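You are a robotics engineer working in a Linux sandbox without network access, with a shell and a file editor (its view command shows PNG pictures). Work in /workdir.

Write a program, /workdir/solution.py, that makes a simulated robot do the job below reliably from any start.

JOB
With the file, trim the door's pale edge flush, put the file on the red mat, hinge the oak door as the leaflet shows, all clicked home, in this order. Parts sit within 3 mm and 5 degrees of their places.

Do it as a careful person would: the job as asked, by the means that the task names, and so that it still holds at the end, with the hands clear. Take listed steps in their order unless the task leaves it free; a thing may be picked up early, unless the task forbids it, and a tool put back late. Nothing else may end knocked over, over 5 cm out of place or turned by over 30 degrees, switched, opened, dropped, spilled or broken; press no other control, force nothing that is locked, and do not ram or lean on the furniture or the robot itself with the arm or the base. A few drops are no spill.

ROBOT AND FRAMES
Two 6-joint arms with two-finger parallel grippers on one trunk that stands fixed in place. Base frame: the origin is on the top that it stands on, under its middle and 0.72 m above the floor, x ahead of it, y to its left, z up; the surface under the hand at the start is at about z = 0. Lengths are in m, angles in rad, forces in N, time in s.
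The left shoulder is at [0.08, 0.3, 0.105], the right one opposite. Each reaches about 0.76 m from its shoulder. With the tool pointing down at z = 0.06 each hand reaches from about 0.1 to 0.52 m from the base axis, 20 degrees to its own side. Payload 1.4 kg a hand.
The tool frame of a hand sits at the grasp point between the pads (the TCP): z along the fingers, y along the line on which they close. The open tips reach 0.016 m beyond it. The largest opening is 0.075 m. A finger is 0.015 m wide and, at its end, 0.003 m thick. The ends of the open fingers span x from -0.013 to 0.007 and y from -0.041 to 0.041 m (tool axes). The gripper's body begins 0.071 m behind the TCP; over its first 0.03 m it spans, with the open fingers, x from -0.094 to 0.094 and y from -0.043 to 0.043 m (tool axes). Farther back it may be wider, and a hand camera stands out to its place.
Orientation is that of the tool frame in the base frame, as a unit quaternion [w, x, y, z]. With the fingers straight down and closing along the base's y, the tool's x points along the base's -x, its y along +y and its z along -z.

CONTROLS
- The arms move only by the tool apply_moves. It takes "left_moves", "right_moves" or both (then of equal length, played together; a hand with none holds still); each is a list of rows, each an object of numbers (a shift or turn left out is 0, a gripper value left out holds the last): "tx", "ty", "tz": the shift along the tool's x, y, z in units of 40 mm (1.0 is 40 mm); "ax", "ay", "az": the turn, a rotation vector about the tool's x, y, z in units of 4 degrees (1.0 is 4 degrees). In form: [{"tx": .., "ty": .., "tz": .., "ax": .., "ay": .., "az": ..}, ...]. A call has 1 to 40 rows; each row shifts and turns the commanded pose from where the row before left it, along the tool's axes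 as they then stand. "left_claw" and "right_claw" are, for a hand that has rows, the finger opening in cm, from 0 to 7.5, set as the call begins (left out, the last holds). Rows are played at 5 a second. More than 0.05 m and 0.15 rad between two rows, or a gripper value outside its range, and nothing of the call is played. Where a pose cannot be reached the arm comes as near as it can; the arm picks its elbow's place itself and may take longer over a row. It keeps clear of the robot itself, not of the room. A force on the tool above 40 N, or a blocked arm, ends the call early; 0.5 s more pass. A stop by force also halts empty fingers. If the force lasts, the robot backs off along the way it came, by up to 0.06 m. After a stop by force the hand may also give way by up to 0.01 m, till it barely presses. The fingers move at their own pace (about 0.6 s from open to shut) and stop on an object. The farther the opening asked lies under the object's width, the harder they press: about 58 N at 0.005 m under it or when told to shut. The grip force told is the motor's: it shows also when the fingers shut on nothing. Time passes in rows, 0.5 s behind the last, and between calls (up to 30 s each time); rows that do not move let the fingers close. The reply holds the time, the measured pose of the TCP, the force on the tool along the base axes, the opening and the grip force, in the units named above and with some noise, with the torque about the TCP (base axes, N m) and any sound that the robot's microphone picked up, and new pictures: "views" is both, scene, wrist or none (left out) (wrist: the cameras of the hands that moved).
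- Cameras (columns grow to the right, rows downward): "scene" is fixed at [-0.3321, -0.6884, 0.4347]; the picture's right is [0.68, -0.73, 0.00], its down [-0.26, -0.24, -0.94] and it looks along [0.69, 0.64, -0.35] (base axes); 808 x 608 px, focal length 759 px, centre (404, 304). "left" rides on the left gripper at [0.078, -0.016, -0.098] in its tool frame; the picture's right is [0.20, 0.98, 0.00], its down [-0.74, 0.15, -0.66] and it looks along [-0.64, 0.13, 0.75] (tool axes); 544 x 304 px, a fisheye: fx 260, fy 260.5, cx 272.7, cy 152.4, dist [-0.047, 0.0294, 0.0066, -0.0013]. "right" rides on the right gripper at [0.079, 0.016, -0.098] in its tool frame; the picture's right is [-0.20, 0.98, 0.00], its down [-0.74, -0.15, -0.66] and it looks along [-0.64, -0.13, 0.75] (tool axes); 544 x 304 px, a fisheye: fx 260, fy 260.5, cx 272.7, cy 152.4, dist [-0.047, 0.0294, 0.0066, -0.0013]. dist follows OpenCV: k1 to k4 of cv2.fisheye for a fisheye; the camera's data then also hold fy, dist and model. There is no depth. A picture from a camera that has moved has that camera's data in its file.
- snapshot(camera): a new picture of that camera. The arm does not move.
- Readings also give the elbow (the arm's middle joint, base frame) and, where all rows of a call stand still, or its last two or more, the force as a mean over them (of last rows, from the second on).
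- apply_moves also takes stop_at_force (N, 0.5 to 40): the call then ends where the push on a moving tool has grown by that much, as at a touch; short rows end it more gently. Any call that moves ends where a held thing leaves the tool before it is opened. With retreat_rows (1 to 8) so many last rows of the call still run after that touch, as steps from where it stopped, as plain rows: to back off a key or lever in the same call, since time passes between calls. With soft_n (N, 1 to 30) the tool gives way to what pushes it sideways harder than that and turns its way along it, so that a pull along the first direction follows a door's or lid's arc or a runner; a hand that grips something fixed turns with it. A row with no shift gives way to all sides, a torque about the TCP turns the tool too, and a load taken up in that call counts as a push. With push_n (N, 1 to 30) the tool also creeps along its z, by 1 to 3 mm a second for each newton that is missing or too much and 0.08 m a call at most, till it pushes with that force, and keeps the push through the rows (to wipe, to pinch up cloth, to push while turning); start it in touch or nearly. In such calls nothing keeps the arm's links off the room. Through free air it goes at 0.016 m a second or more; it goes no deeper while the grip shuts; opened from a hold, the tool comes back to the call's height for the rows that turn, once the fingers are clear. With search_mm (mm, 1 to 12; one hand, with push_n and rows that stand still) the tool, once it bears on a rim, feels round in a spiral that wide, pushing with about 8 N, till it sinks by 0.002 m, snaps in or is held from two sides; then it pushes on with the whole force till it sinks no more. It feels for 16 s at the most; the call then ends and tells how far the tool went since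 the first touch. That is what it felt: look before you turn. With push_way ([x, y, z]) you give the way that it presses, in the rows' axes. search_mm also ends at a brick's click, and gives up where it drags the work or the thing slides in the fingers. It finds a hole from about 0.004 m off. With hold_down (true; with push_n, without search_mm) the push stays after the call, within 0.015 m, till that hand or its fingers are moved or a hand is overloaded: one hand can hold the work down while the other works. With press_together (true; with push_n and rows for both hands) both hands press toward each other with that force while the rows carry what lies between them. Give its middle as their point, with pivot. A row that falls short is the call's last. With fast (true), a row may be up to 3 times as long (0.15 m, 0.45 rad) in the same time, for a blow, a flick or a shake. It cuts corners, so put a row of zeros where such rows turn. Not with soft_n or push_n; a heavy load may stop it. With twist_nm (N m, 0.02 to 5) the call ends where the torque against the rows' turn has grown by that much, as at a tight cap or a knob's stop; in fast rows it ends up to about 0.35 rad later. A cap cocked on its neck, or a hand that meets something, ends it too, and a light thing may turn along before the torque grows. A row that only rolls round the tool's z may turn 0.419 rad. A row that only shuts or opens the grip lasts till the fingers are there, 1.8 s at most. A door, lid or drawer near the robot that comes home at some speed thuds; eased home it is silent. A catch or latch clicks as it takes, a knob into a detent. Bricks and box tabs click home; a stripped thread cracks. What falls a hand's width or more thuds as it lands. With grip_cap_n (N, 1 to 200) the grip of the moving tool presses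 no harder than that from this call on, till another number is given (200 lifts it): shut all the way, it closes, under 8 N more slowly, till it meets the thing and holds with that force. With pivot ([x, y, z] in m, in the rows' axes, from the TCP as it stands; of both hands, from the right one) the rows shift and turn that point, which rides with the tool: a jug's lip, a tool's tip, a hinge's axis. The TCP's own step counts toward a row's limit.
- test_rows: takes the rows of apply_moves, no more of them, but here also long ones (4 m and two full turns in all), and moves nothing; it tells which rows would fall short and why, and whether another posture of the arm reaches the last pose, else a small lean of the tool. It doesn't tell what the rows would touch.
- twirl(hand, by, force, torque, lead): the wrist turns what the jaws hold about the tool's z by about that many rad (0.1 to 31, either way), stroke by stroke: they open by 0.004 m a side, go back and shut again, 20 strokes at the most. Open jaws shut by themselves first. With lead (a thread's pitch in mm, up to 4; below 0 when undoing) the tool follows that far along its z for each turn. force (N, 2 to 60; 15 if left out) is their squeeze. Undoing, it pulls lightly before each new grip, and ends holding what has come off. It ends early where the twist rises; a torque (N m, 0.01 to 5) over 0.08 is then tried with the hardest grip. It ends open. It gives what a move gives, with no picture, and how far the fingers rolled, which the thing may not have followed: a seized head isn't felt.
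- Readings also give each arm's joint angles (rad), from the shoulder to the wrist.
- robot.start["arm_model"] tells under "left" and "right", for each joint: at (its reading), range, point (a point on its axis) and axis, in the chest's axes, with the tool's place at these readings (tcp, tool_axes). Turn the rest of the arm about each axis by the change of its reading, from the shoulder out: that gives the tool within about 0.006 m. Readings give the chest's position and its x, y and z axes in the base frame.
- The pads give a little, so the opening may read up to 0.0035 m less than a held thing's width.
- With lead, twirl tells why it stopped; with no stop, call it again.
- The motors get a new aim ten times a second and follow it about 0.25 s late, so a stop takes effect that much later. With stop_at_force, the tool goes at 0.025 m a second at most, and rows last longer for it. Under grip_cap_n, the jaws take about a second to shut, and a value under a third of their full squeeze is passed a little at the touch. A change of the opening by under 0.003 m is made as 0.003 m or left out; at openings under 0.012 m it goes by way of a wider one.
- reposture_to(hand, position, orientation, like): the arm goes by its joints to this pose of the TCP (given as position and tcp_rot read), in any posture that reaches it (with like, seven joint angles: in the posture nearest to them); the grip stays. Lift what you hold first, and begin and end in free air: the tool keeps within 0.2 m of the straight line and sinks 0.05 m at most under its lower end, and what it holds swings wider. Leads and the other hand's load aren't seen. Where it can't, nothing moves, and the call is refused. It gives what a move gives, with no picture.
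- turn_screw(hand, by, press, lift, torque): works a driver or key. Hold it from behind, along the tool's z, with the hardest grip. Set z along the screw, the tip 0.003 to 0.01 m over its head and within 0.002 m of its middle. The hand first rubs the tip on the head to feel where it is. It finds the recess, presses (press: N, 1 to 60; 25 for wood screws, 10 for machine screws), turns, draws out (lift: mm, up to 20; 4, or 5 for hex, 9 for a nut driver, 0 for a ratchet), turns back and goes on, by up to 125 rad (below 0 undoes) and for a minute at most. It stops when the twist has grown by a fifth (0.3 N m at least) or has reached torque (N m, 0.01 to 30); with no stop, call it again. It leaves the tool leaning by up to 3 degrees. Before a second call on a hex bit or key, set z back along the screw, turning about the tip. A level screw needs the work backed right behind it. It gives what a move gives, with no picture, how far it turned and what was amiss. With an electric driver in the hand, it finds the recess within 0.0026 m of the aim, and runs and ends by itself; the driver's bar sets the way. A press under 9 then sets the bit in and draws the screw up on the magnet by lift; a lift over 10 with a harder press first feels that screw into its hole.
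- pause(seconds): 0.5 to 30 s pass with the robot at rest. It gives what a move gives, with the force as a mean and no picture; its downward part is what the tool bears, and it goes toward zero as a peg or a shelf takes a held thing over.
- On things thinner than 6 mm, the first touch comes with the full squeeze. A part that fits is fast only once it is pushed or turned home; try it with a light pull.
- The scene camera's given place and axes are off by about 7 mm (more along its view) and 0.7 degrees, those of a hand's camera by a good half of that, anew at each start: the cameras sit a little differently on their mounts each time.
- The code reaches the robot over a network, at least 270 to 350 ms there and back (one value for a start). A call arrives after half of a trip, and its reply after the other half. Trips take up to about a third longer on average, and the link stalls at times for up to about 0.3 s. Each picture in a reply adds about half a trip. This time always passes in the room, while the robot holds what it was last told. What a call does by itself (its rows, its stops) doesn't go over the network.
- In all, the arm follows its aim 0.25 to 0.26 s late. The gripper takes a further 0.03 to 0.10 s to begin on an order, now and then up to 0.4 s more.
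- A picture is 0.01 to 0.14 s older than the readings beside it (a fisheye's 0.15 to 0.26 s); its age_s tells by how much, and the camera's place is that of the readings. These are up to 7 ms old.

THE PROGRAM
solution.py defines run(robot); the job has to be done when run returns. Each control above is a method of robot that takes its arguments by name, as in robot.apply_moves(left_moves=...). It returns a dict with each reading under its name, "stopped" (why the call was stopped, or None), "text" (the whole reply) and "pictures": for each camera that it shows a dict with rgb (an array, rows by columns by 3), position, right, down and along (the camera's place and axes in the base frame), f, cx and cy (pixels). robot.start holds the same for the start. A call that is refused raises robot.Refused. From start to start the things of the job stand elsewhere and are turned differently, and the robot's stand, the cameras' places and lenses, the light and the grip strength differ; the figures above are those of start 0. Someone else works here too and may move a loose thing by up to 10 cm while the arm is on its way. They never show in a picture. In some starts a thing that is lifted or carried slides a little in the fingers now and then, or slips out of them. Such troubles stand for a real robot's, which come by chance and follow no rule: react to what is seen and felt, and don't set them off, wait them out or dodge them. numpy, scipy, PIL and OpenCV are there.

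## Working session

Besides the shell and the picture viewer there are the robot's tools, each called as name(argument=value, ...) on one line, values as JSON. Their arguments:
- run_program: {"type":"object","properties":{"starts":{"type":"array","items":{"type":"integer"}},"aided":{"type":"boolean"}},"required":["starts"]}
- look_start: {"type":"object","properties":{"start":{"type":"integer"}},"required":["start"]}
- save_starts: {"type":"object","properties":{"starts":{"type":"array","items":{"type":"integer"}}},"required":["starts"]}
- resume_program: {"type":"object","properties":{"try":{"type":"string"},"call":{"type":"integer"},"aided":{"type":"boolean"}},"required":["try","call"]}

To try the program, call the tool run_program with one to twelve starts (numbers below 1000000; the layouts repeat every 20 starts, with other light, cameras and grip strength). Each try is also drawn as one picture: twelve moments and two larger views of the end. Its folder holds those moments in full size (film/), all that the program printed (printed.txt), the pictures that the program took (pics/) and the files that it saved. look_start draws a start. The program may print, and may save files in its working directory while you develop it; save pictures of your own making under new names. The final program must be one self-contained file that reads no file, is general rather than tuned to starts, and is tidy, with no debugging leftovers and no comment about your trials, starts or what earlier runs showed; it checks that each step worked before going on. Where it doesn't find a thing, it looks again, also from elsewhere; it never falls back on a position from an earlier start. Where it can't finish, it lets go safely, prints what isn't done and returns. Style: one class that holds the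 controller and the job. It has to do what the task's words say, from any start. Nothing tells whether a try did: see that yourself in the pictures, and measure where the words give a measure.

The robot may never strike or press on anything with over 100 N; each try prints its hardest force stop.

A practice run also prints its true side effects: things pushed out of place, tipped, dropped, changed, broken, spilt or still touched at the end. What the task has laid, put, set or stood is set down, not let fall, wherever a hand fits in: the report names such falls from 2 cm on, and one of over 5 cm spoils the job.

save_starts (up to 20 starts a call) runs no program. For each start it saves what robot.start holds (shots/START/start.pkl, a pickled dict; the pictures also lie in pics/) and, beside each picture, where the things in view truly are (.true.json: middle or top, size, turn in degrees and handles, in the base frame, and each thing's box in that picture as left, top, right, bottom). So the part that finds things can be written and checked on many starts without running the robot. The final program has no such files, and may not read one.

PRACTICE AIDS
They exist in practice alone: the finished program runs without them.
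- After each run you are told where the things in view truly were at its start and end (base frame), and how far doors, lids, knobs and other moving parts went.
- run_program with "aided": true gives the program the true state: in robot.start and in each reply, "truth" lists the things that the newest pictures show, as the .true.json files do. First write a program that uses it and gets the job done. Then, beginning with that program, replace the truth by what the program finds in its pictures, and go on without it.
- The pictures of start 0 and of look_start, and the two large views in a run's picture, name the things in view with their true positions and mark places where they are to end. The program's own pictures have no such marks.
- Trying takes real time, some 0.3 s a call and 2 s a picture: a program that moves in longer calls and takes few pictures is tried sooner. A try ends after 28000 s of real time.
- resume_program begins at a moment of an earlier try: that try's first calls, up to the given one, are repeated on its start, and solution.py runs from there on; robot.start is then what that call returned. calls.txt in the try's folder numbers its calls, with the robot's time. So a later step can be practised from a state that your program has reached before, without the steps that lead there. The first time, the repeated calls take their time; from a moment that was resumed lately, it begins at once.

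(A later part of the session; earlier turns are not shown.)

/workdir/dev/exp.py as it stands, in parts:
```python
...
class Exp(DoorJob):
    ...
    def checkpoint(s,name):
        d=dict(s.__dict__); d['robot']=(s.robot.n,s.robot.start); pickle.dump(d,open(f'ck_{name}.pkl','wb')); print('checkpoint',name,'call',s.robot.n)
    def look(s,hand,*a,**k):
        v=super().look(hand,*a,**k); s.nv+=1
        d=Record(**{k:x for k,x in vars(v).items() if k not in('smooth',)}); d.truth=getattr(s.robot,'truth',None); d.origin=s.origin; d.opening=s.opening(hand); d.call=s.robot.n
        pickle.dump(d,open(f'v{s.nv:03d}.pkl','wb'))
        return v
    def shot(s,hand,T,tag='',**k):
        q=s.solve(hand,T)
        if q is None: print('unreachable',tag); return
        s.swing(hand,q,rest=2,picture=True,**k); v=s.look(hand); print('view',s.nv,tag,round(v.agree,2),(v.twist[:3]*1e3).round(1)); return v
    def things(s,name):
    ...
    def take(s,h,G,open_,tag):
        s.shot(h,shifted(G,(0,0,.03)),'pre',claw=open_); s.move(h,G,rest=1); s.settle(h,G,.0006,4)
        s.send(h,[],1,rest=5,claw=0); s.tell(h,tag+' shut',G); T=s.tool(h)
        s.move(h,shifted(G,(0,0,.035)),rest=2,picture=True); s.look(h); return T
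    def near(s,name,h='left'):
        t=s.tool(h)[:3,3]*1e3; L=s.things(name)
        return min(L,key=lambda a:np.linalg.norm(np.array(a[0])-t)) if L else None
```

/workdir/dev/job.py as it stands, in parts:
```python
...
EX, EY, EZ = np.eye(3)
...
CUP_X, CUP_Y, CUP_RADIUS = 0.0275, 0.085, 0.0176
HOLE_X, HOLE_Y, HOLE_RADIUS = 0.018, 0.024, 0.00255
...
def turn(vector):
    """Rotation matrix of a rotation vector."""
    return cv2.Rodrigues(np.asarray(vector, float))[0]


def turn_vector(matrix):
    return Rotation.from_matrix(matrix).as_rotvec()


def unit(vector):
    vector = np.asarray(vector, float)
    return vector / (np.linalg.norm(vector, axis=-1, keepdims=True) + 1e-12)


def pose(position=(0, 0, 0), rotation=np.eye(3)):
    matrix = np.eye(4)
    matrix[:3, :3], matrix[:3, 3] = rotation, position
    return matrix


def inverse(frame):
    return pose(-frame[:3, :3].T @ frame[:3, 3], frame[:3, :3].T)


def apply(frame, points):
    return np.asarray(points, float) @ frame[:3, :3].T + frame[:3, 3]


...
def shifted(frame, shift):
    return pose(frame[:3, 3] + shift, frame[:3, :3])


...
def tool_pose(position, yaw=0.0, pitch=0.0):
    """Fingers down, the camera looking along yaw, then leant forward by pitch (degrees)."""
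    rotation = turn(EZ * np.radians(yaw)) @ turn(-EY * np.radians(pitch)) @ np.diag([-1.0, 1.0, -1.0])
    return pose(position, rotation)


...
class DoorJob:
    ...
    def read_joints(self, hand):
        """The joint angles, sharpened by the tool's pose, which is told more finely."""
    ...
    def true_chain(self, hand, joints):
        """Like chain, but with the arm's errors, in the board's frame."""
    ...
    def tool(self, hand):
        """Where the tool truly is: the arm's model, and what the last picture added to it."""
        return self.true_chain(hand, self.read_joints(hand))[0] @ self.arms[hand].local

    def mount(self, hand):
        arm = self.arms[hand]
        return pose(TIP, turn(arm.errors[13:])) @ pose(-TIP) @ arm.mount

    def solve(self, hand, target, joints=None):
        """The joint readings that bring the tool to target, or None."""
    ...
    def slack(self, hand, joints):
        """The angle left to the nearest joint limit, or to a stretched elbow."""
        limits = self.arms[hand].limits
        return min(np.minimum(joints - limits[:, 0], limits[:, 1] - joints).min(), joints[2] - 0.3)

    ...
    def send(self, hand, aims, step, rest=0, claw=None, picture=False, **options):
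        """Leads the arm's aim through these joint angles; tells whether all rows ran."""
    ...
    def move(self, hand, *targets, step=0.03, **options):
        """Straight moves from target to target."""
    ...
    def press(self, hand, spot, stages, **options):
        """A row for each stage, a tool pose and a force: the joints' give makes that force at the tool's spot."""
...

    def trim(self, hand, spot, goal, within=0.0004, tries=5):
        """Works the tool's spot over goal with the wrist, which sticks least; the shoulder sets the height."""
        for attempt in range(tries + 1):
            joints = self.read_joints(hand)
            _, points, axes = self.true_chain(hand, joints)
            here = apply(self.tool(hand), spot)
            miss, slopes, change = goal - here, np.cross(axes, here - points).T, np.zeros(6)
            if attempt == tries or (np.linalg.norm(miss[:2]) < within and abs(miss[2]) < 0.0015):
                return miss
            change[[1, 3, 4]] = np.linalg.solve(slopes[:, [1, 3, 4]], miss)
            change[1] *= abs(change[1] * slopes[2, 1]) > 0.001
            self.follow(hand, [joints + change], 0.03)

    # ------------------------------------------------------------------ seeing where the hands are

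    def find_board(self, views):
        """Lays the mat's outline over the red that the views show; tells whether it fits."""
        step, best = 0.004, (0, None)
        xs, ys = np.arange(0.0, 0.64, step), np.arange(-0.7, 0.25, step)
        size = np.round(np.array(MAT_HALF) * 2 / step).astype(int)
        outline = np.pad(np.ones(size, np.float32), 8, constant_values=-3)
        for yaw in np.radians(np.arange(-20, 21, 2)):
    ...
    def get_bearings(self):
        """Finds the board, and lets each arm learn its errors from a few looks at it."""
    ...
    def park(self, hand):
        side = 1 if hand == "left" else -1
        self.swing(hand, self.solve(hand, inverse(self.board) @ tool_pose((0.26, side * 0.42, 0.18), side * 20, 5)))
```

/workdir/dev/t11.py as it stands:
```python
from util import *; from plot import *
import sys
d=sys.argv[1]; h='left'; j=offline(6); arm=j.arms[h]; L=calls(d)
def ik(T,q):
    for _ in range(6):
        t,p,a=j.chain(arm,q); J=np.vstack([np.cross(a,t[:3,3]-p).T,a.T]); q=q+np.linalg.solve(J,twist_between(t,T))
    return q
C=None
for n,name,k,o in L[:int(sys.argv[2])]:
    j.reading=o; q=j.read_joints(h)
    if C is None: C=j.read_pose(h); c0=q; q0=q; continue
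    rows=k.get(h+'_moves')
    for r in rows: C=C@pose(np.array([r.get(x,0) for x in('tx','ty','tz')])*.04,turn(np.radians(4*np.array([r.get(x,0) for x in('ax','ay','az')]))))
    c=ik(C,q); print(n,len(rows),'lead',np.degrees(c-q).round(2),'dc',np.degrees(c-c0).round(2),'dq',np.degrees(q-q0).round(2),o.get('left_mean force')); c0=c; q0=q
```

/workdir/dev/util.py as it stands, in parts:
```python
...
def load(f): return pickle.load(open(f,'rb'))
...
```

View /workdir/pics/a.png

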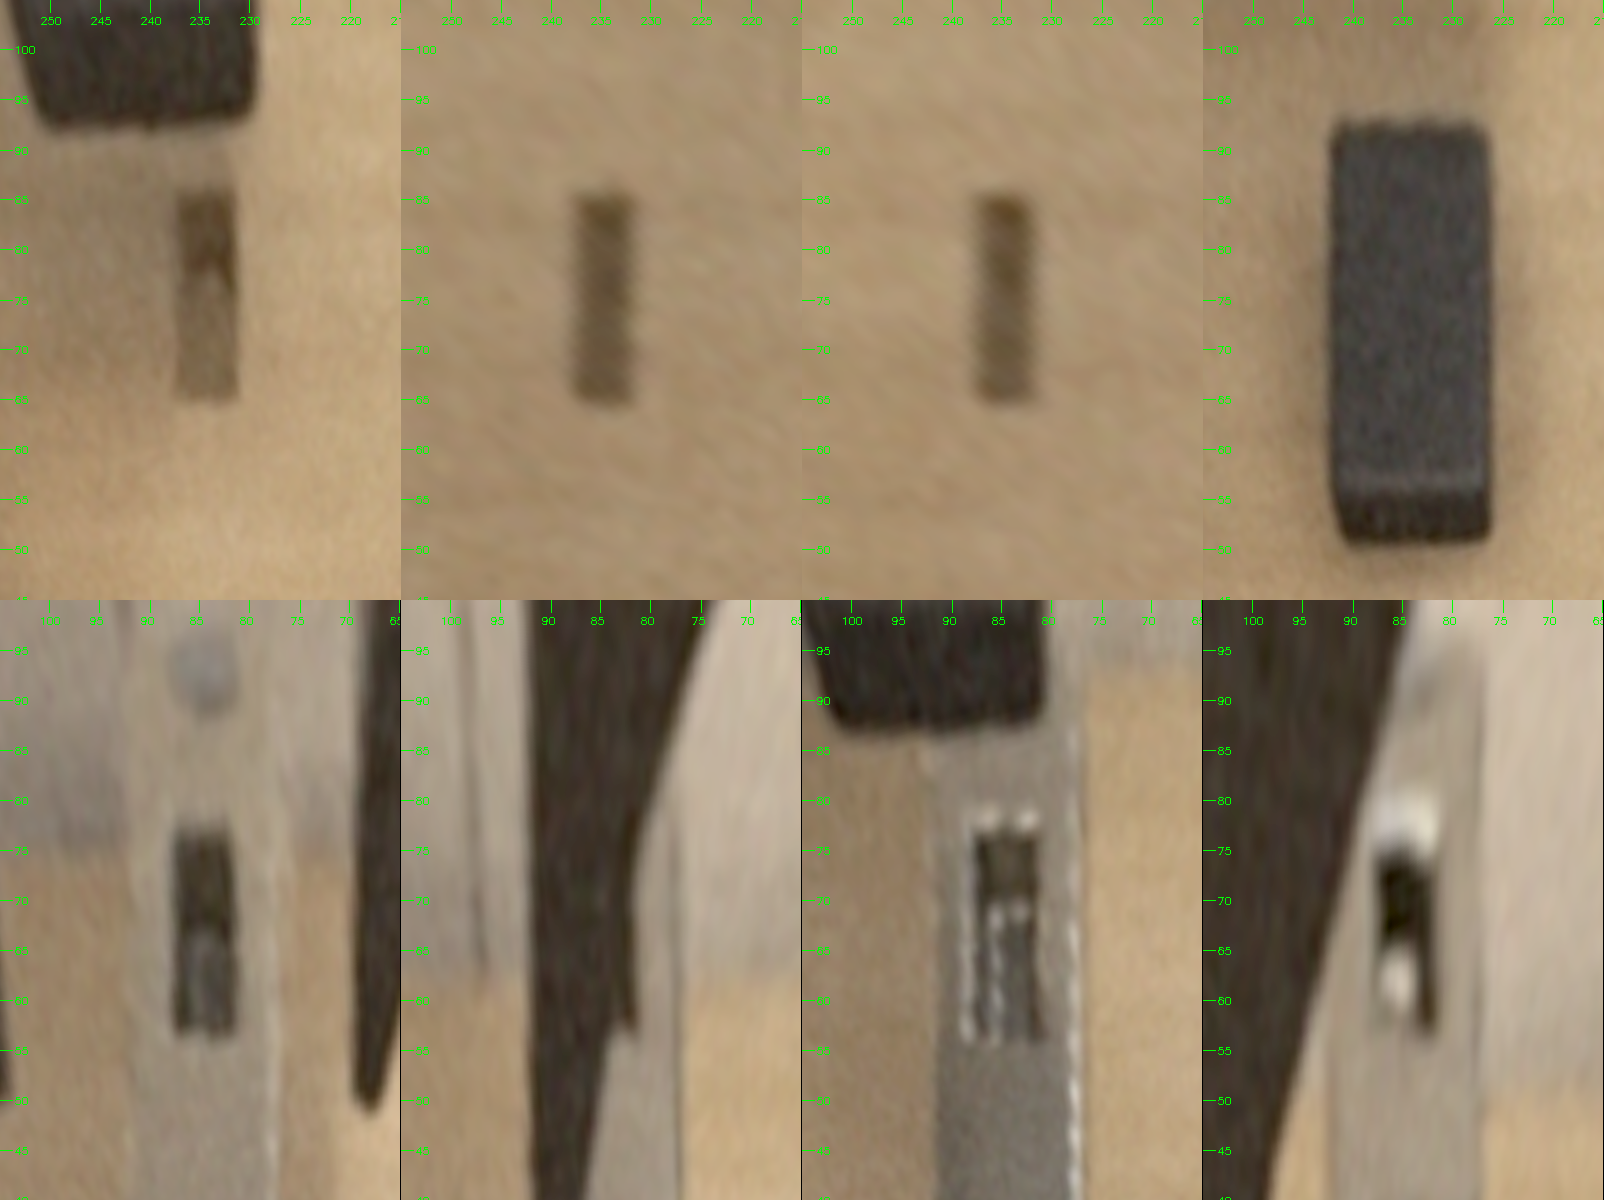

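```bash
cd /workdir; cat > solution.py <<'E'
import sys; sys.path.insert(0,'/workdir/dev')
from exp import *
def run(robot):
    j=Exp(robot,resume='/workdir/runs/015_start46/ck_pin.pkl')
    h='left'; arm=j.arms[h]; rng=np.random.default_rng(2)
    j.move(h,shifted(j.tool(h),(0,0,.03)))
    src=np.array((.075,.235,.018)); G=tool_pose(src+(-.004,0,.002),0,15)@pose(-TIP)
    T=j.take(h,G,.035,'cover'); j.held=inverse(T)@pose(src-(0,0,.006)); j.held[1,3]=0
    M=np.array((CUP_X+.0395,CUP_Y,.072)); spot=j.held[:3,3]
    def at(p): return pose(M+p)@inverse(j.held)
    def where(): return ((apply(j.tool(h),spot)-M)*1e3).round(1)
    j.move(h,shifted(T,(0,0,.08)),at((0,0,.025))); j.checkpoint('held')
    N=12
    for trial in range(N):
        off=np.r_[rng.normal(size=2)*.0009,0]
        j.move(h,at(off+(0,0,.007)),rest=2,picture=True); j.look(h); w0=where()
        if np.abs(w0[:2]-off[:2]*1e3).max()>2.5: j.move(h,at(off+(0,0,.004)))
        n0=j.robot.n; j.trim(h,spot,M+off+(0,0,.003)); w1=where(); n1=j.robot.n-n0
        rot=np.degrees(turn_vector((j.tool(h)@j.held)[:3,:3])).round(1)
        q=j.read_joints(h); _,P,A=j.true_chain(h,q); lever=-np.cross(A[1],M-P[1])[2]
        aim=arm.aim.copy(); aim[1]=q[1]+(w1[2]*1e-3+.001)/lever+1.3*TRAIL[1]
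        j.send(h,[aim],.004,rest=2,picture=True); j.look(h); w2=where()
        res=[]
        for amp in (1.6,2.4):
            st=[(at(np.r_[w2[:2]*1e-3,0]),np.array((amp*min(1,k/8,(22-k)/3)*np.sin(k*2*np.pi/6.5),amp*min(1,k/8,(22-k)/3)*np.sin(k*2*np.pi/4.3),-4.5))) for k in range(23)]
            j.press(h,spot,st,rest=1); res.append(where())
            if res[-1][2]<-1.5: break
        j.send(h,[],1,rest=1,picture=True); j.look(h); w4=where()
        print(trial,'off',(off[:2]*1e3).round(1),'hover',w0,n1,w1,rot,'land',w2,'wig',*res,'end',w4,j.near('cover'),j.near('hinge')[1])
        p=np.r_[w4[:2]*1e-3,0]
        if trial>=N-3 and w4[2]<-1.5: break
        j.press(h,spot,[(at(p+(0,0,w4[2]*1e-3+.0015*k)),np.array((.5*(-1)**k,.5*(-1)**(k//2),2))*(k<8)) for k in range(10)])
        if where()[2]<2: j.move(h,at((0,0,.012)))
    for f in (6,9,12,15,18,22):
        j.press(h,spot,[(at(p+(0,0,-.004)),np.array((0,0,-f)))],rest=3); print(f,where(),j.reading['left_mean force'],[l for l in j.reading['text'].split('\n') if 'heard' in l])
        if 'heard' in j.reading['text']: break
    j.press(h,spot,[(j.tool(h),np.zeros(3))],rest=2); j.send(h,[],1,rest=3,claw=.035); j.move(h,shifted(j.tool(h),(-.02,0,.04)),rest=2,picture=True); j.look(h); print(j.near('cover'),j.near('hinge'))
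E
```

```text
(no output)
```

resume_program(try="015_start46", call=79, aided=true)

```text
start 46: the program ran to its end; ended at 452 s after 114 calls; force stops 0; side effects: none; picture: runs/020_start46/film.png
truly, at the start (base frame, m): file middle [0.369, -0.275, 0.028], turned 30.0 degrees; small oak door middle [0.319, 0.03, 0.041], turned -90.0 degrees; red mat top [0.369, -0.275, 0.021], turned -90.0 degrees; cup hinge middle [0.275, 0.265, 0.023], turned -90.0 degrees; cup hinge middle [0.275, 0.365, 0.023], turned -90.0 degrees; expanding pin middle [0.369, 0.24, 0.017], turned -90.0 degrees; expanding pin middle [0.369, 0.285, 0.017], turned -90.0 degrees; arm cover middle [0.444, 0.265, 0.019], turned -90.0 degrees; expanding pin middle [0.369, 0.33, 0.017], turned -90.0 degrees; expanding pin middle [0.369, 0.375, 0.017], turned -90.0 degrees; arm cover middle [0.444, 0.315, 0.019], turned -90.0 degrees; press leaflet middle [0.644, 0.255, 0.133], turned -90.0 degrees; hinge leaflet middle [0.644, -0.195, 0.133], turned -90.0 degrees; door job board middle [0.369, 0.03, 0.021], turned -90.0 degrees
truly, at the end (base frame, m): file middle [0.369, -0.275, 0.028], turned 30.0 degrees; small oak door middle [0.319, 0.03, 0.041], turned -90.0 degrees; red mat top [0.369, -0.275, 0.021], turned -90.0 degrees; cup hinge middle [0.422, 0.115, 0.055], turned -90.0 degrees; cup hinge middle [0.275, 0.365, 0.023], turned -90.0 degrees; expanding pin middle [0.387, 0.139, 0.052], turned -90.0 degrees; expanding pin middle [0.369, 0.285, 0.017], turned -90.0 degrees; arm cover middle [0.436, 0.115, 0.073], turned -90.0 degrees; expanding pin middle [0.369, 0.33, 0.017], turned -90.0 degrees; expanding pin middle [0.369, 0.375, 0.017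], turned -90.0 degrees; arm cover middle [0.444, 0.315, 0.019], turned -90.0 degrees; door job board middle [0.369, 0.03, 0.021], turned -90.0 degrees; press leaflet middle [0.644, 0.255, 0.133], turned -90.0 degrees; hinge leaflet middle [0.644, -0.195, 0.133], turned -90.0 degrees; white spirit bottle middle [0.81, 0.01, 0.122], turned 70.0 degrees
view 1001 pre 0.84 [0.4 0.3 0.5]
87 cover shut ('miss', [1.1, -0.1, 1.5, 0.0, -0.3, -0.2]) F [-0.32, -0.01, -0.05] w 0.0158 51.5 
checkpoint held call 89
0 off [ 0.2 -0.5] hover [-2.5 -0.   6. ] 5 [ 1.7 -1.   3.6] [-0.3 -0.4  0.3] land [ 2.6 -1.7  1.6] wig [ 2.9 -0.2 -0.9] [-0.2 -0.2 -5.4] end [-0.1 -0.4 -5.5] ([68, 85, 74], -90.0, 1) -90.0
1 off [-0.4 -2.2] hover [ 1.5 -3.3  9.5] 5 [ 0.1 -2.1  2. ] [0.4 0.5 0. ] land [-1.1 -1.2 -1.7] wig [-1.  -1.3 -5.4] end [-0.6 -0.5 -5.5] ([67, 85, 74], -90.0, 1) -90.0
2 off [1.6 1. ] hover [ 0.4 -0.2  9.9] 5 [0.4 1.6 2. ] [ 0.6  1.1 -0.1] land [ 1.6  1.9 -0.3] wig [ 2.7  0.6 -1.2] [ 2.2  0.7 -1.3] end [ 2.5  1.  -0.8] ([70, 86, 78], -90.0, 0) -90.0
3 off [-0.3  0.7] hover [0.1 1.  5.8] 3 [-0.   0.5  2.4] [ 0.2  0.3 -0.2] land [-1.4  0.9 -1.3] wig [-1.1  0.1 -5.6] end [-0.6 -0.3 -5.5] ([67, 85, 74], -90.0, 1) -90.0
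4 off [ 0.3 -0.5] hover [-2.3  0.2  5.4] 3 [ 0.2 -0.3  2.5] [0.5 0.9 0.1] land [ 1.1  0.1 -0.7] wig [ 1.4 -0.3 -1.3] [ 2.   0.2 -1.4] end [ 2.7  0.9 -1.1] ([71, 86, 78], -90.0, 1) -90.0
5 off [ 0.9 -0.3] hover [ 1.6 -1.1  7. ] 5 [-1.8  0.9  0.4] [1. 1. 0.] land [-1.6  0.3  0.6] wig [-1.6 -0.8 -5.6] end [-0.6 -0.3 -5.5] ([67, 85, 74], -90.0, 0) -90.0
6 off [-0.3 -0.7] hover [-1.8 -0.3  9.8] 5 [-1.8 -0.2  2.5] [ 0.4  0.9 -0. ] land [-2.  -0.  -0.8] wig [-2.3 -0.2 -1.1] [-0.9 -0.7 -5.4] end [-0.4 -0.3 -5.6] ([67, 85, 74], -90.0, 1) -90.0
7 off [ 0.4 -0.1] hover [ 1.  -0.8  8. ] 5 [ 0.5 -0.2  2.3] [ 0.4  0.8 -0. ] land [-1.3  0.8  0.5] wig [-1.1  0.2 -5.5] end [-0.8 -0.  -5.5] ([67, 85, 74], -90.0, 1) -90.0
8 off [ 0.5 -0.5] hover [ 0.8 -0.8  8.4] 1 [ 0.5 -0.6  4. ] [ 0.4  0.5 -0.1] land [-0.4  0.  -3.5] wig [-0.8 -0.1 -5.7] end [-0.6 -0.3 -5.6] ([67, 85, 74], -90.0, 1) -90.0
9 off [ 0.1 -0.8] hover [ 1.  -1.2  8.4] 4 [ 0.2 -0.8  2.2] [0.3 0.4 0.2] land [ 1.  -1.7  1.2] wig [-0.4 -1.  -5.6] end [-0.1 -0.7 -5.6] ([67, 85, 74], -90.0, 1) -90.0
6 [-0.3 -0.7 -6.1] [1.58, -0.62, 4.83] []
9 [-0.4 -0.4 -7. ] [-0.15, 0.17, 5.63] []
12 [-0.5 -0.5 -7.6] [0.48, -0.48, 9.72] []
15 [-0.6 -0.2 -8.3] [0.72, -0.22, 12.14] []
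18 [-0.7 -0.  -9.5] [1.21, -0.73, 14.29] ['heard: snap']
([67, 85, 73], -90.0, 1) ([53, 85, 55], -90.0, 1)
```

```bash
cd /workdir/dev; python t11.py /workdir/runs/020_start46 75 | tail -64 | cut -c1-140
```

```text
91 1 lead [-0.04  0.48  1.06 -1.08  0.17 -0.1 ] dc [-0.17 -1.03  1.   -1.49 -0.14  0.11] dq [-0.24 -0.04  0.79 -1.18 -0.11  0.2 ] None
92 1 lead [-0.04  0.52  1.01 -1.09  0.   -0.16] dc [ 0.    0.   -0.   -0.12 -0.13 -0.  ] dq [ 0.01 -0.04  0.04 -0.11  0.03  0.05] None
93 1 lead [-0.04  0.48  1.02 -0.92 -0.   -0.11] dc [ 0.    0.   -0.   -0.05 -0.15 -0.  ] dq [ 0.    0.04 -0.01 -0.22 -0.14 -0.05] None
94 1 lead [-0.02  0.49  0.19 -0.06  0.   -0.1 ] dc [-0.    0.   -0.    0.44 -0.02  0.  ] dq [-0.03 -0.01  0.83 -0.43 -0.02 -0.01] None
95 1 lead [-0.04 -0.06  0.48 -0.85 -0.07 -0.11] dc [ 0.   -0.56 -0.   -0.58 -0.05 -0.  ] dq [ 0.02 -0.02 -0.3   0.21  0.02  0.01] None
96 1 lead [-0.12 -0.01  0.52 -0.55 -0.15 -0.19] dc [ 0.   -0.35  0.01 -0.09 -0.06 -0.  ] dq [ 0.08 -0.39 -0.03 -0.39  0.02  0.07] None
97 6 lead [-0.09  1.62  0.25 -0.06  0.04 -0.18] dc [-0.    1.79 -0.04  0.01  0.01  0.  ] dq [-0.04  0.16  0.23 -0.48 -0.18 -0.01] [-0.27, 0.
98 24 lead [ 0.05  1.96  0.85  0.29 -0.01 -0.16] dc [ 0.29  0.76  0.53  0.45  0.34 -0.15] dq [ 0.15  0.41 -0.07  0.1   0.39 -0.17] None
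99 24 lead [ 0.03  1.45  0.67 -0.06  0.04 -0.27] dc [ 0.15 -0.    0.    0.   -0.    0.  ] dq [ 0.17  0.51  0.19  0.36 -0.05  0.11] None
100 1 lead [ 0.03  1.46  0.68 -0.07  0.04 -0.27] dc [ 0.  0. -0.  0.  0.  0.] dq [-0.   -0.01 -0.01  0.01 -0.   -0.  ] [-0.38, 0.3, 2.83]
101 10 lead [ 0.12  0.74  0.21 -0.09  0.35 -0.26] dc [ 0.01 -2.03 -1.61  0.99  0.02 -0.04] dq [-0.07 -1.3  -1.14  1.01 -0.29 -0.05] None
102 3 lead [ 0.21  0.9   0.63 -0.44  0.43  0.1 ] dc [ 0.42  0.64 -0.48  0.08  0.33  0.45] dq [ 0.32  0.47 -0.89  0.43  0.25  0.09] [-1.64, 1
103 1 lead [0.19 1.61 0.24 0.28 0.48 0.09] dc [-0.    0.95 -0.02  0.42  0.05  0.  ] dq [ 0.02  0.24  0.36 -0.3  -0.01  0.02] None
104 1 lead [0.22 1.57 0.21 0.06 0.59 0.08] dc [-0.    0.44  0.01  0.36  0.11  0.  ] dq [-0.03  0.48  0.05  0.58 -0.    0.01] None
105 1 lead [ 0.18  1.38  0.26 -0.4   0.68  0.05] dc [ 0.   -0.    0.   -0.47  0.11 -0.  ] dq [ 0.04  0.19 -0.05 -0.01  0.02  0.03] None
106 1 lead [ 0.21  0.49  0.21 -0.23  0.71  0.08] dc [ 0.01 -0.99 -0.01 -0.18  0.12 -0.  ] dq [-0.03 -0.11  0.04 -0.34  0.09 -0.03] None
107 1 lead [0.19 0.48 0.22 0.13 0.61 0.08] dc [-0.    0.   -0.    0.4   0.02  0.  ] dq [ 0.02  0.01 -0.01  0.03  0.12  0.  ] None
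108 5 lead [ 0.09  1.53  0.21 -0.13  0.36  0.03] dc [-0.01  1.58  0.02 -0.01  0.    0.  ] dq [0.08 0.54 0.03 0.25 0.25 0.05] [-0.83, 0.5, 0.
109 24 lead [ 0.05  1.3   1.68  0.3  -0.08 -0.27] dc [-0.28 -0.93  3.4  -1.41 -0.44 -0.23] dq [-0.23 -0.71  1.93 -1.85  0.01  0.07] None
110 1 lead [ 0.06  1.3   1.68  0.3  -0.08 -0.27] dc [-0. -0.  0.  0.  0. -0.] dq [-0.01 -0.    0.    0.    0.   -0.01] [0.81, -0.77, 3.86]
111 10 lead [-0.1   0.64  0.02  0.09  0.19 -0.3 ] dc [-0.21 -1.21 -2.8   1.33  0.03 -0.14] dq [-0.05 -0.55 -1.14  1.54 -0.25 -0.11] None
112 3 lead [-0.26  0.5   0.8  -0.73 -0.1  -0.58] dc [-0.5  -0.1  -0.74  0.08 -0.33 -0.54] dq [-0.34  0.03 -1.52  0.89 -0.05 -0.26] [-1.25, 0
113 1 lead [ 0.    1.57  0.68 -0.52  0.59 -0.21] dc [-0.    2.01 -0.02 -0.2   1.03  0.  ] dq [-0.26  0.94  0.1  -0.41  0.34 -0.36] None
114 1 lead [-0.03  1.49  0.65 -0.28 -0.15 -0.3 ] dc [-0.    0.   -0.    0.29 -1.05  0.  ] dq [ 0.03  0.08  0.03  0.05 -0.3   0.09] None
115 1 lead [-0.05  1.34  0.62 -0.48 -0.14 -0.22] dc [-0.    0.   -0.    0.02 -0.19  0.  ] dq [ 0.01  0.15  0.03  0.21 -0.2  -0.09] None
116 1 lead [ 0.03  0.38  0.58 -0.36 -0.06 -0.23] dc [ 0.   -1.05  0.01 -0.47 -0.01 -0.  ] dq [-0.07 -0.08  0.05 -0.58 -0.1   0.02] None
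117 1 lead [ 0.03  0.13  0.75 -0.72  0.14 -0.25] dc [-0.   -0.22  0.    0.38  0.23 -0.  ] dq [-0.    0.03 -0.17  0.74  0.04  0.01] None
118 5 lead [-0.    1.5   0.54 -0.32  0.09 -0.25] dc [-0.    1.6  -0.02  0.01  0.01  0.  ] dq [ 0.03  0.24  0.19 -0.4   0.07  0.01] [-0.23, 0
119 24 lead [-0.08  1.9   1.13  0.6   0.26 -0.26] dc [-0.13 -1.13  3.18 -1.8  -0.09 -0.14] dq [-0.05 -1.53  2.6  -2.72 -0.27 -0.13] None
120 24 lead [-0.05  1.76  1.33  0.32  0.43 -0.19] dc [-0.03 -0.    0.   -0.    0.   -0.  ] dq [-0.06  0.14 -0.2   0.28 -0.16 -0.07] None
121 1 lead [-0.05  1.76  1.33  0.32  0.43 -0.19] dc [0. 0. 0. 0. 0. 0.] dq [0. 0. 0. 0. 0. 0.] [0.35, -0.64, 3.89]
122 10 lead [ 0.02  1.1  -0.11  0.19  0.31 -0.19] dc [ 0.1  -0.81 -4.35  2.6  -0.    0.05] dq [ 0.03 -0.15 -2.92  2.73  0.12  0.06] None
123 3 lead [ 0.18 -0.05  1.3  -0.83  0.31  0.03] dc [ 0.62 -1.16  2.78 -1.82  0.31  0.42] dq [ 0.46 -0.01  1.37 -0.8   0.3   0.19] [2.23, -0
124 1 lead [ 0.09  1.16  0.97 -0.58 -0.13 -0.02] dc [-0.    1.42 -0.02  0.05 -0.61  0.  ] dq [ 0.08  0.21  0.32 -0.2  -0.17  0.06] None
125 1 lead [ 0.14  1.15  0.86 -0.55  0.39  0.01] dc [ 0.   -0.    0.   -0.26  0.73 -0.  ] dq [-0.04  0.01  0.11 -0.29  0.21 -0.04] None
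126 1 lead [ 0.13  1.16  0.84 -0.29  0.41  0.01] dc [-0.   -0.    0.    0.28  0.02  0.  ] dq [ 0.01 -0.01  0.02  0.02 -0.    0.01] None
127 4 lead [ 0.08  1.29  0.69 -0.42  0.35 -0.09] dc [-0.    0.65 -0.   -0.    0.    0.  ] dq [0.04 0.52 0.15 0.13 0.06 0.1 ] [-0.76, 0.28, -
128 24 lead [-0.01  1.15  1.58  0.27  0.17 -0.33] dc [-0.13 -0.59  2.58 -1.05 -0.3  -0.01] dq [-0.04 -0.46  1.69 -1.74 -0.12  0.23] None
129 1 lead [-0.01  1.15  1.58  0.27  0.17 -0.33] dc [0. 0. 0. 0. 0. 0.] dq [0. 0. 0. 0. 0. 0.] [1.03, -0.5, 3.42]
130 10 lead [ 0.07  0.72  0.18 -0.18  0.27 -0.24] dc [ 0.01 -0.99 -3.08  1.52 -0.04  0.18] dq [-0.08 -0.56 -1.68  1.98 -0.14  0.09] None
131 3 lead [ 0.04  1.43 -0.42 -0.08  0.52 -0.32] dc [-0.15  0.7  -0.57  0.08  0.27 -0.2 ] dq [-0.12 -0.02  0.04 -0.02  0.01 -0.12] [-1.03, 0
132 1 lead [-0.12  0.9   0.78 -0.94  0.48 -0.37] dc [-0.06  0.29 -0.11 -0.93  0.1  -0.08] dq [ 0.1   0.83 -1.3  -0.07  0.15 -0.03] None
133 1 lead [-0.07  1.13  0.91 -0.46  0.45 -0.36] dc [-0.    0.92 -0.03  1.09 -0.02  0.  ] dq [-0.05  0.69 -0.16  0.61  0.01  0.  ] None
134 1 lead [-0.03  0.25  1.06 -0.78  0.46 -0.42] dc [ 0.   -0.9   0.02  0.17 -0.06  0.  ] dq [-0.04 -0.02 -0.13  0.49 -0.07  0.06] None
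135 1 lead [-0.08  0.3   1.04 -0.92  0.46 -0.43] dc [ 0.   -0.    0.   -0.32  0.12 -0.  ] dq [ 0.05 -0.04  0.02 -0.18  0.12  0.01] None
136 5 lead [-0.13  1.46  0.95 -0.65  0.21 -0.39] dc [-0.01  1.64 -0.04  0.02  0.    0.  ] dq [ 0.05  0.47  0.06 -0.26  0.26 -0.04] [0.02, 0.
137 24 lead [-0.01  1.55  1.87 -0.52  0.05 -0.27] dc [-0.01 -0.92  2.64 -1.54 -0.29 -0.  ] dq [-0.13 -1.01  1.71 -1.66 -0.14 -0.11] None
138 24 lead [-0.17  1.67  1.66 -0.23 -0.15 -0.22] dc [-0.11 -0.    0.    0.    0.    0.  ] dq [ 0.04 -0.12  0.22 -0.28  0.2  -0.05] None
139 1 lead [-0.17  1.67  1.66 -0.23 -0.15 -0.22] dc [0. 0. 0. 0. 0. 0.] dq [0. 0. 0. 0. 0. 0.] [0.43, -0.41, 4.75]
140 10 lead [-0.09  0.89  0.58 -0.5   0.11 -0.39] dc [-0.05 -0.94 -4.12  2.45 -0.11 -0.16] dq [-0.13 -0.16 -3.04  2.72 -0.36  0.  ] None
141 3 lead [ 0.14  0.09  1.48 -1.04 -0.06 -0.33] dc [ 0.63 -0.83  2.23 -1.58 -0.2   0.35] dq [ 0.4  -0.03  1.33 -1.04 -0.03  0.29] [1.07, -0
142 1 lead [ 0.12  1.32  1.34 -0.57  0.33 -0.33] dc [-0.01  1.59 -0.03  0.6   0.69  0.  ] dq [0.02 0.35 0.11 0.13 0.29 0.  ] None
143 1 lead [ 0.01  0.94  1.31 -0.91  0.16 -0.3 ] dc [ 0.    0.   -0.   -0.39 -0.51 -0.  ] dq [ 0.11  0.38  0.03 -0.05 -0.34 -0.03] None
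144 1 lead [ 0.05  0.19  0.97 -0.43  0.46 -0.31] dc [ 0.   -0.89  0.02 -0.09  0.76 -0.  ] dq [-0.03 -0.13  0.36 -0.57  0.46  0.  ] None
145 1 lead [ 0.03 -0.18  1.   -0.33  0.35 -0.32] dc [ 0.   -0.36  0.    0.2  -0.12  0.  ] dq [ 0.02  0.01 -0.02  0.09 -0.01  0.01] None
146 1 lead [-0.02 -0.53  0.98 -0.89  0.28 -0.3 ] dc [ 0.   -0.35  0.    0.13 -0.05  0.  ] dq [ 0.05 -0.01  0.02  0.7   0.02 -0.02] None
147 5 lead [-0.06  0.95  0.75 -0.62  0.18 -0.31] dc [-0.    1.37 -0.01  0.    0.    0.  ] dq [ 0.04 -0.11  0.22 -0.27  0.1   0.01] [-0.62, 0
148 24 lead [-0.03  1.05  0.87  0.9   0.01 -0.32] dc [-0.16 -0.99  3.21 -1.51 -0.49 -0.06] dq [-0.19 -1.09  3.09 -3.04 -0.32 -0.05] None
149 1 lead [-0.03  1.05  0.87  0.9   0.01 -0.32] dc [0. 0. 0. 0. 0. 0.] dq [0. 0. 0. 0. 0. 0.] [0.62, -0.08, 1.78]
150 10 lead [-0.03  0.69  0.29 -0.28  0.45 -0.41] dc [-0.1  -1.15 -2.85  1.33 -0.09  0.06] dq [-0.1  -0.79 -2.27  2.52 -0.53  0.15] None
151 3 lead [-0.17  1.27 -0.1  -0.26  0.3  -0.58] dc [-0.12  0.6  -0.42  0.03  0.28 -0.19] dq [ 0.02  0.02 -0.03  0.01  0.43 -0.02] [-1.18, 0
152 1 lead [-0.17  1.56 -0.12 -0.33  0.54 -0.52] dc [-0.    1.02 -0.01 -0.85  0.26 -0.  ] dq [ 0.    0.73  0.01 -0.78  0.01 -0.06] None
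153 1 lead [-0.21  1.08  0.48 -0.35  0.28 -0.47] dc [-0.    0.27 -0.    0.41  0.07  0.  ] dq [ 0.04  0.74 -0.61  0.44  0.33 -0.05] None
154 1 lead [-0.15  1.    0.54 -0.44 -0.1  -0.53] dc [-0.    0.   -0.    0.55 -0.55  0.  ] dq [-0.06  0.09 -0.07  0.65 -0.17  0.06] None
```

```bash
cd /workdir; python - <<'E'
s=open('dev/job.py').read()
a=s.index('    def trim'); b=s.index('    # ------------------------------------------------------------------ seeing where')
s=s[:a]+s[b:]
open('dev/job.py','w').write(s)
E
cat > solution.py <<'E'
import sys; sys.path.insert(0,'/workdir/dev')
from exp import *
def run(robot):
    j=Exp(robot,resume='/workdir/runs/017_start46/ck_held.pkl')
    h='left'; arm=j.arms[h]; rng=np.random.default_rng(3)
    M=np.array((HOLE_X,CUP_Y+HOLE_Y,.053)); spot=j.held[:3,3]; C=np.array((CUP_X,CUP_Y,.053))
    def at(p): return pose(M+p)@inverse(j.held)
    def where(): return ((apply(j.tool(h),spot)-M)*1e3).round(1)
    # amplitude on the door
    P=np.array((-.035,0,-.003)); j.move(h,at(P+(0,0,.006)),at(P-(0,0,.001)))
    for A in (1.5,2,2.5,3):
        r=[]
        for s in (1,-1):
            j.press(h,spot,[(at(P),s*EY*A*(-1)**(k//2)*(k<10)-4.5*EZ) for k in range(11)]); r.append(where()[1])
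        print('amp',A,r)
    j.move(h,shifted(j.tool(h),(0,0,.015)),at((0,0,.02)))
    for trial in range(14):
        off=np.r_[rng.normal(size=2)*.0009,0]
        j.move(h,at((0,0,.007)),rest=2,picture=True); j.look(h); y0=j.near('hinge')[1]
        hole=turn(EZ*np.radians(y0+90))@(M-C)+C-M; goal=hole+off+(-.0006,-.0005,0); rad=unit(M+hole-C); tan=np.cross(EZ,rad)
        if np.abs(where()[:2]*1e-3-goal[:2]).max()>.003: j.move(h,at(goal+(0,0,.005)))
        j.move(h,at(goal+(0,0,-.001))); res=[where()]; lead=np.zeros(3); yaws=[y0]
        for n,A,S in ((10,1.8,0),(38,2.2,.9),(38,2.6,1.3)):
            st=[(at(goal+lead),rad*A*(-1)**(k//2)*min(1,(k+1)/3,(n-k)/5)+tan*S*np.sin(2*np.pi*k/n)-4.5*EZ) for k in range(n+1)]
            j.press(h,spot,st,rest=1,picture=True); j.look(h); w=where(); res.append(w); yaws.append(j.near('hinge')[1])
            if w[2]<-1.7: break
            lead[:2]+=goal[:2]-w[:2]*1e-3
        if w[2]<-1.7:
            n=20; rad=unit(M-C); tan=np.cross(EZ,rad)
            st=[(at((-.0006,-.0005,-.003)),rad*1.2*(-1)**(k//2)*min(1,(k+1)/3,(n-k)/5)+tan*1.2*np.sin(2*np.pi*k/n)-(4.5+k*.2)*EZ) for k in range(n+1)]
            j.press(h,spot,st,rest=1,picture=True); j.look(h); res.append(where()); yaws.append(j.near('hinge')[1])
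        w4=where()
        print(trial,'hole',(hole[:2]*1e3).round(1),'off',(off[:2]*1e3).round(1),*res,yaws)
        p=np.r_[w4[:2]*1e-3,0]
        j.press(h,spot,[(at(p+(0,0,w4[2]*1e-3+.0015*k)),np.array((.7*(-1)**k,.7*(-1)**(k//2),2))*(k<8)) for k in range(11)])
        if where()[2]<2: j.move(h,at((0,0,.012)))
E
```

```text
(no output)
```

resume_program(try="017_start46", call=39, aided=true)

```text
start 46: the program ran to its end; ended at 407 s after 103 calls; force stops 0; side effects: hd pin0 is still touched; picture: runs/021_start46/film.png
truly, at the start (base frame, m): file middle [0.369, -0.275, 0.028], turned 30.0 degrees; small oak door middle [0.319, 0.03, 0.041], turned -90.0 degrees; red mat top [0.369, -0.275, 0.021], turned -90.0 degrees; cup hinge middle [0.275, 0.265, 0.023], turned -90.0 degrees; cup hinge middle [0.275, 0.365, 0.023], turned -90.0 degrees; expanding pin middle [0.369, 0.24, 0.017], turned -90.0 degrees; expanding pin middle [0.369, 0.285, 0.017], turned -90.0 degrees; arm cover middle [0.444, 0.265, 0.019], turned -90.0 degrees; expanding pin middle [0.369, 0.33, 0.017], turned -90.0 degrees; expanding pin middle [0.369, 0.375, 0.017], turned -90.0 degrees; arm cover middle [0.444, 0.315, 0.019], turned -90.0 degrees; press leaflet middle [0.644, 0.255, 0.133], turned -90.0 degrees; hinge leaflet middle [0.644, -0.195, 0.133], turned -90.0 degrees; door job board middle [0.369, 0.03, 0.021], turned -90.0 degrees
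truly, at the end (base frame, m): file middle [0.369, -0.275, 0.028], turned 30.0 degrees; small oak door middle [0.318, 0.03, 0.041], turned -90.0 degrees; red mat top [0.369, -0.275, 0.021], turned -90.0 degrees; cup hinge middle [0.421, 0.115, 0.055], turned -90.0 degrees; cup hinge middle [0.275, 0.365, 0.023], turned -90.0 degrees; expanding pin middle [0.386, 0.14, 0.069], turned -90.0 degrees; expanding pin middle [0.369, 0.285, 0.017], turned -90.0 degrees; arm cover middle [0.444, 0.265, 0.019], turned -90.0 degrees; expanding pin middle [0.369, 0.33, 0.017], turned -90.0 degrees; expanding pin middle [0.369, 0.375, 0.017], turned -90.0 degrees; arm cover middle [0.444, 0.315, 0.019], turned -90.0 degrees; door job board middle [0.369, 0.03, 0.021], turned -90.0 degrees; press leaflet middle [0.644, 0.255, 0.133], turned -90.0 degrees; hinge leaflet middle [0.644, -0.195, 0.133], turned -90.0 degrees; white spirit bottle middle [0.81, 0.01, 0.122], turned 70.0 degrees
amp 1.5 [np.float64(1.6), np.float64(2.0)]
amp 2 [np.float64(1.9), np.float64(0.5)]
amp 2.5 [np.float64(-0.9), np.float64(-6.1)]
amp 3 [np.float64(-0.4), np.float64(-3.1)]
0 hole [0. 0.] off [ 1.8 -2.3] [ 1.7 -3.7  0. ] [ 1.1 -3.4 -0.3] [ 4.9 -6.4 -0.4] [-0.5 -0.5 -3.8] [-0.4 -0.6 -6.6] [-90.0, -90.0, -90.0, -88.0, -88.0]
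1 hole [-0.4 -0.2] off [ 0.4 -0.5] [-1.5 -1.1  4.7] [-1.4  0.5 -0.2] [-0.7  0.3 -1.1] [-1.8 -1.2 -1.3] [-89.0, -89.0, -93.0, -89.0]
2 hole [-0.4 -0.2] off [-0.4 -0.2] [-0.2 -1.7  0.7] [-0.9 -0.4 -3.6] [-0.8 -0.5 -6.4] [-89.0, -90.0, -90.0]
3 hole [0. 0.] off [-1.8 -0.2] [-0.3 -1.2  3.3] [-1.8 -2.1 -0.4] [-0.5 -0.5 -2.5] [-0.4 -0.6 -4.5] [-90.0, -90.0, -90.0, -90.0]
4 hole [0. 0.] off [-0.8  3. ] [-0.7  2.2  0.1] [-0.8  2.5 -0.4] [-0.9 -0.4 -3.2] [-0.8 -0.4 -5.5] [-90.0, -90.0, -89.0, -89.0]
5 hole [-0.4 -0.2] off [ 0.2 -0.3] [-1.3 -1.9 -1.7] [-1.  -0.5 -2.9] [-0.8 -0.5 -6.5] [-89.0, -89.0, -89.0]
6 hole [0. 0.] off [-0.3 -0.6] [-0.7 -0.3 -2.1] [-0.8 -0.4 -3.1] [-0.8 -0.5 -6.4] [-90.0, -90.0, -90.0]
7 hole [0. 0.] off [-0.9 -0.4] [-1.  -1.9  0.8] [-0.8 -0.5 -2.6] [-0.8 -0.5 -6.3] [-90.0, -90.0, -90.0]
8 hole [0. 0.] off [ 0.4 -0.2] [-1.  -0.   0.3] [-0.9 -0.5 -3.6] [-0.8 -0.5 -6.3] [-90.0, -90.0, -90.0]
9 hole [0. 0.] off [ 0.9 -0.2] [ 0.6 -0.5 -0.8] [-0.6 -0.5 -2.7] [-0.5 -0.5 -6.4] [-90.0, -90.0, -90.0]
10 hole [0. 0.] off [0.  1.4] [ 0.2 -0.8 -1.5] [-0.7 -0.5 -2.8] [-0.6 -0.5 -6.4] [-90.0, -90.0, -90.0]
11 hole [0. 0.] off [ 0.5 -0.5] [-0.1 -1.   0.8] [-0.9 -0.5 -2.6] [-0.9 -0.5 -6.1] [-90.0, -90.0, -90.0]
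12 hole [0. 0.] off [-0.2  0.5] [-1.6  0.  -1.5] [-0.7 -0.5 -3. ] [-0.5 -0.5 -6.7] [-90.0, -90.0, -90.0]
13 hole [0. 0.] off [ 1.7 -0.2] [1.5 0.5 2.3] [ 0.9  0.2 -0.4] [-0.9 -0.5 -3.6] [-0.8 -0.5 -6.3] [-90.0, -90.0, -90.0, -90.0]
```

```bash
cd /workdir
python - <<'E'
import json
t=json.load(open('/workdir/shots/6/pics/000_scene.true.json'))
for x in t['things']: print({k:v for k,v in x.items() if k!='box'})
E
cat > solution.py <<'E'
import sys; sys.path.insert(0,'/workdir/dev')
from exp import *
def run(robot):
    j=Exp(robot); j.get_bearings(); j.checkpoint('cal'); h='left'; seen={}; index=[]
    def note():
        for t in j.robot.truth:
            if any(k in t['name'] for k in ('cup hinge','pin','cover')) and 'pine' not in t['name']: seen[(t['name'],tuple(np.round(t['centre'],2)))]=t
    def gaze(h,P,dyaw,pitch,dist):
        base=apply(inverse(j.board),j.arms[h].points[0]); way=P-base; yaw=np.degrees(np.arctan2(way[1],way[0]))+dyaw
        for p in (pitch,pitch+10,pitch-10,pitch+20,pitch-20,pitch-30,pitch+30,pitch-40):
            if p<-45: continue
            T=tool_pose((0,0,0),yaw,p); eye=j.mount(h)[:3,3]; T=shifted(T,P-apply(T,eye+unit(TIP+(.01,0,0)-eye)*dist))
            q=j.solve(h,T); c=apply(T,eye)
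            if q is not None and j.slack(h,q)>.05 and np.linalg.norm((c-base)[:2])>.11 and np.linalg.norm((T[:3,3]-base)[:2])>.11: return T
    base=apply(inverse(j.board),j.arms[h].points[0])*(1,1,0)
    for b,r in ((-50,.22),(0,.17),(55,.22),(45,.36),(10,.36),(-25,.36)):
        T=gaze(h,base+r*np.array((np.cos(np.radians(b)),np.sin(np.radians(b)),0)),0,-5,.27)
        if T is not None and j.shot(h,T,'survey'): note(); index.append(('survey',j.nv))
    homes=np.array([(-.094,.235,.023),(-.094,.335,.023),(.075,.235,.019),(.075,.285,.019)]+[(0,.21+.045*k,.017) for k in range(4)])
    parts=[(np.linalg.norm(homes-(np.array(t['centre'])-j.origin),axis=1).min()>.003,t) for t in seen.values()]
    loose=[t for l,t in parts if l]; held=[t for l,t in parts if not l]
    kind=('hinge','pin','cover')[j.num%3]
    for t in loose[:5]+[t for t in held if kind in t['name']][:1]:
        P=np.array(t['centre'])-j.origin; ns=[]
        for dyaw in (-45,45,0):
            T=gaze(h,P,dyaw,5,.2 if dyaw else .185)
            if T is not None and j.shot(h,T,'close'): ns.append(j.nv)
        j.move(h,shifted(j.tool(h),(0,0,.04)))
        index.append((t,ns))
    j.park(h); h='right'; ns=[]
    for P,dyaw,d in (((0,-.305,.028),0,.3),((-.026,-.32,.028),0,.2),((-.15,-.07,.05),-20,.22),((-.15,.07,.05),-40,.22)):
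        T=gaze(h,np.array(P),dyaw,5,d)
        if T is not None and j.shot(h,T,'file'): ns.append(j.nv)
    index.append(('right',ns)); pickle.dump((index,list(seen.values())),open('index.pkl','wb'))
E
sed -i "s/; print('view',s.nv,tag,round(v.agree,2),(v.twist\[:3\]\*1e3).round(1)); return v/; return v/" dev/exp.py
```

```text
{'name': 'file', 'centre': [0.369, -0.275, 0.028], 'size': [0.377, 0.025, 0.022], 'yaw': 30.0, 'tilt': 1, 'foot_top_z': [0.013, 0.044]}
{'name': 'small oak door', 'centre': [0.319, 0.03, 0.041], 'size': [0.3, 0.2, 0.018], 'yaw': -90.0, 'tilt': 0, 'foot_top_z': [0.032, 0.05]}
{'name': 'red mat', 'top': [0.369, -0.275, 0.021], 'size': [0.236, 0.34], 'yaw': -90.0}
{'name': 'cup hinge', 'centre': [0.275, 0.265, 0.023], 'size': [0.064, 0.089, 0.033], 'yaw': -90.0, 'tilt': 0, 'foot_top_z': [0.007, 0.04]}
{'name': 'cup hinge', 'centre': [0.275, 0.365, 0.023], 'size': [0.064, 0.089, 0.033], 'yaw': -90.0, 'tilt': 0, 'foot_top_z': [0.007, 0.04]}
{'name': 'expanding pin', 'centre': [0.369, 0.24, 0.017], 'size': [0.013, 0.013, 0.022], 'yaw': -90.0, 'tilt': 0, 'foot_top_z': [0.006, 0.028]}
{'name': 'expanding pin', 'centre': [0.369, 0.285, 0.017], 'size': [0.013, 0.013, 0.022], 'yaw': -90.0, 'tilt': 0, 'foot_top_z': [0.006, 0.028]}
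{'name': 'arm cover', 'centre': [0.444, 0.265, 0.019], 'size': [0.017, 0.038, 0.014], 'yaw': -90.0, 'tilt': 0, 'foot_top_z': [0.012, 0.026]}
{'name': 'expanding pin', 'centre': [0.369, 0.33, 0.017], 'size': [0.013, 0.013, 0.022], 'yaw': -90.0, 'tilt': 0, 'foot_top_z': [0.006, 0.028]}
{'name': 'expanding pin', 'centre': [0.369, 0.375, 0.017], 'size': [0.013, 0.013, 0.022], 'yaw': -90.0, 'tilt': 0, 'foot_top_z': [0.006, 0.028]}
{'name': 'arm cover', 'centre': [0.444, 0.315, 0.019], 'size': [0.017, 0.038, 0.014], 'yaw': -90.0, 'tilt': 0, 'foot_top_z': [0.012, 0.026]}
{'name': 'press leaflet', 'centre': [0.644, 0.255, 0.133], 'size': [0.42, 0.193, 0.265], 'yaw': -90.0, 'tilt': 0, 'foot_top_z': [0.0, 0.265]}
{'name': 'hinge leaflet', 'centre': [0.644, -0.195, 0.133], 'size': [0.42, 0.193, 0.265], 'yaw': -90.0, 'tilt': 0, 'foot_top_z': [0.0, 0.265]}
{'name': 'door job board', 'centre': [0.369, 0.03, 0.021], 'size': [0.86, 0.35, 0.041], 'yaw': -90.0, 'tilt': 0, 'foot_top_z': [0.0, 0.041]}
```

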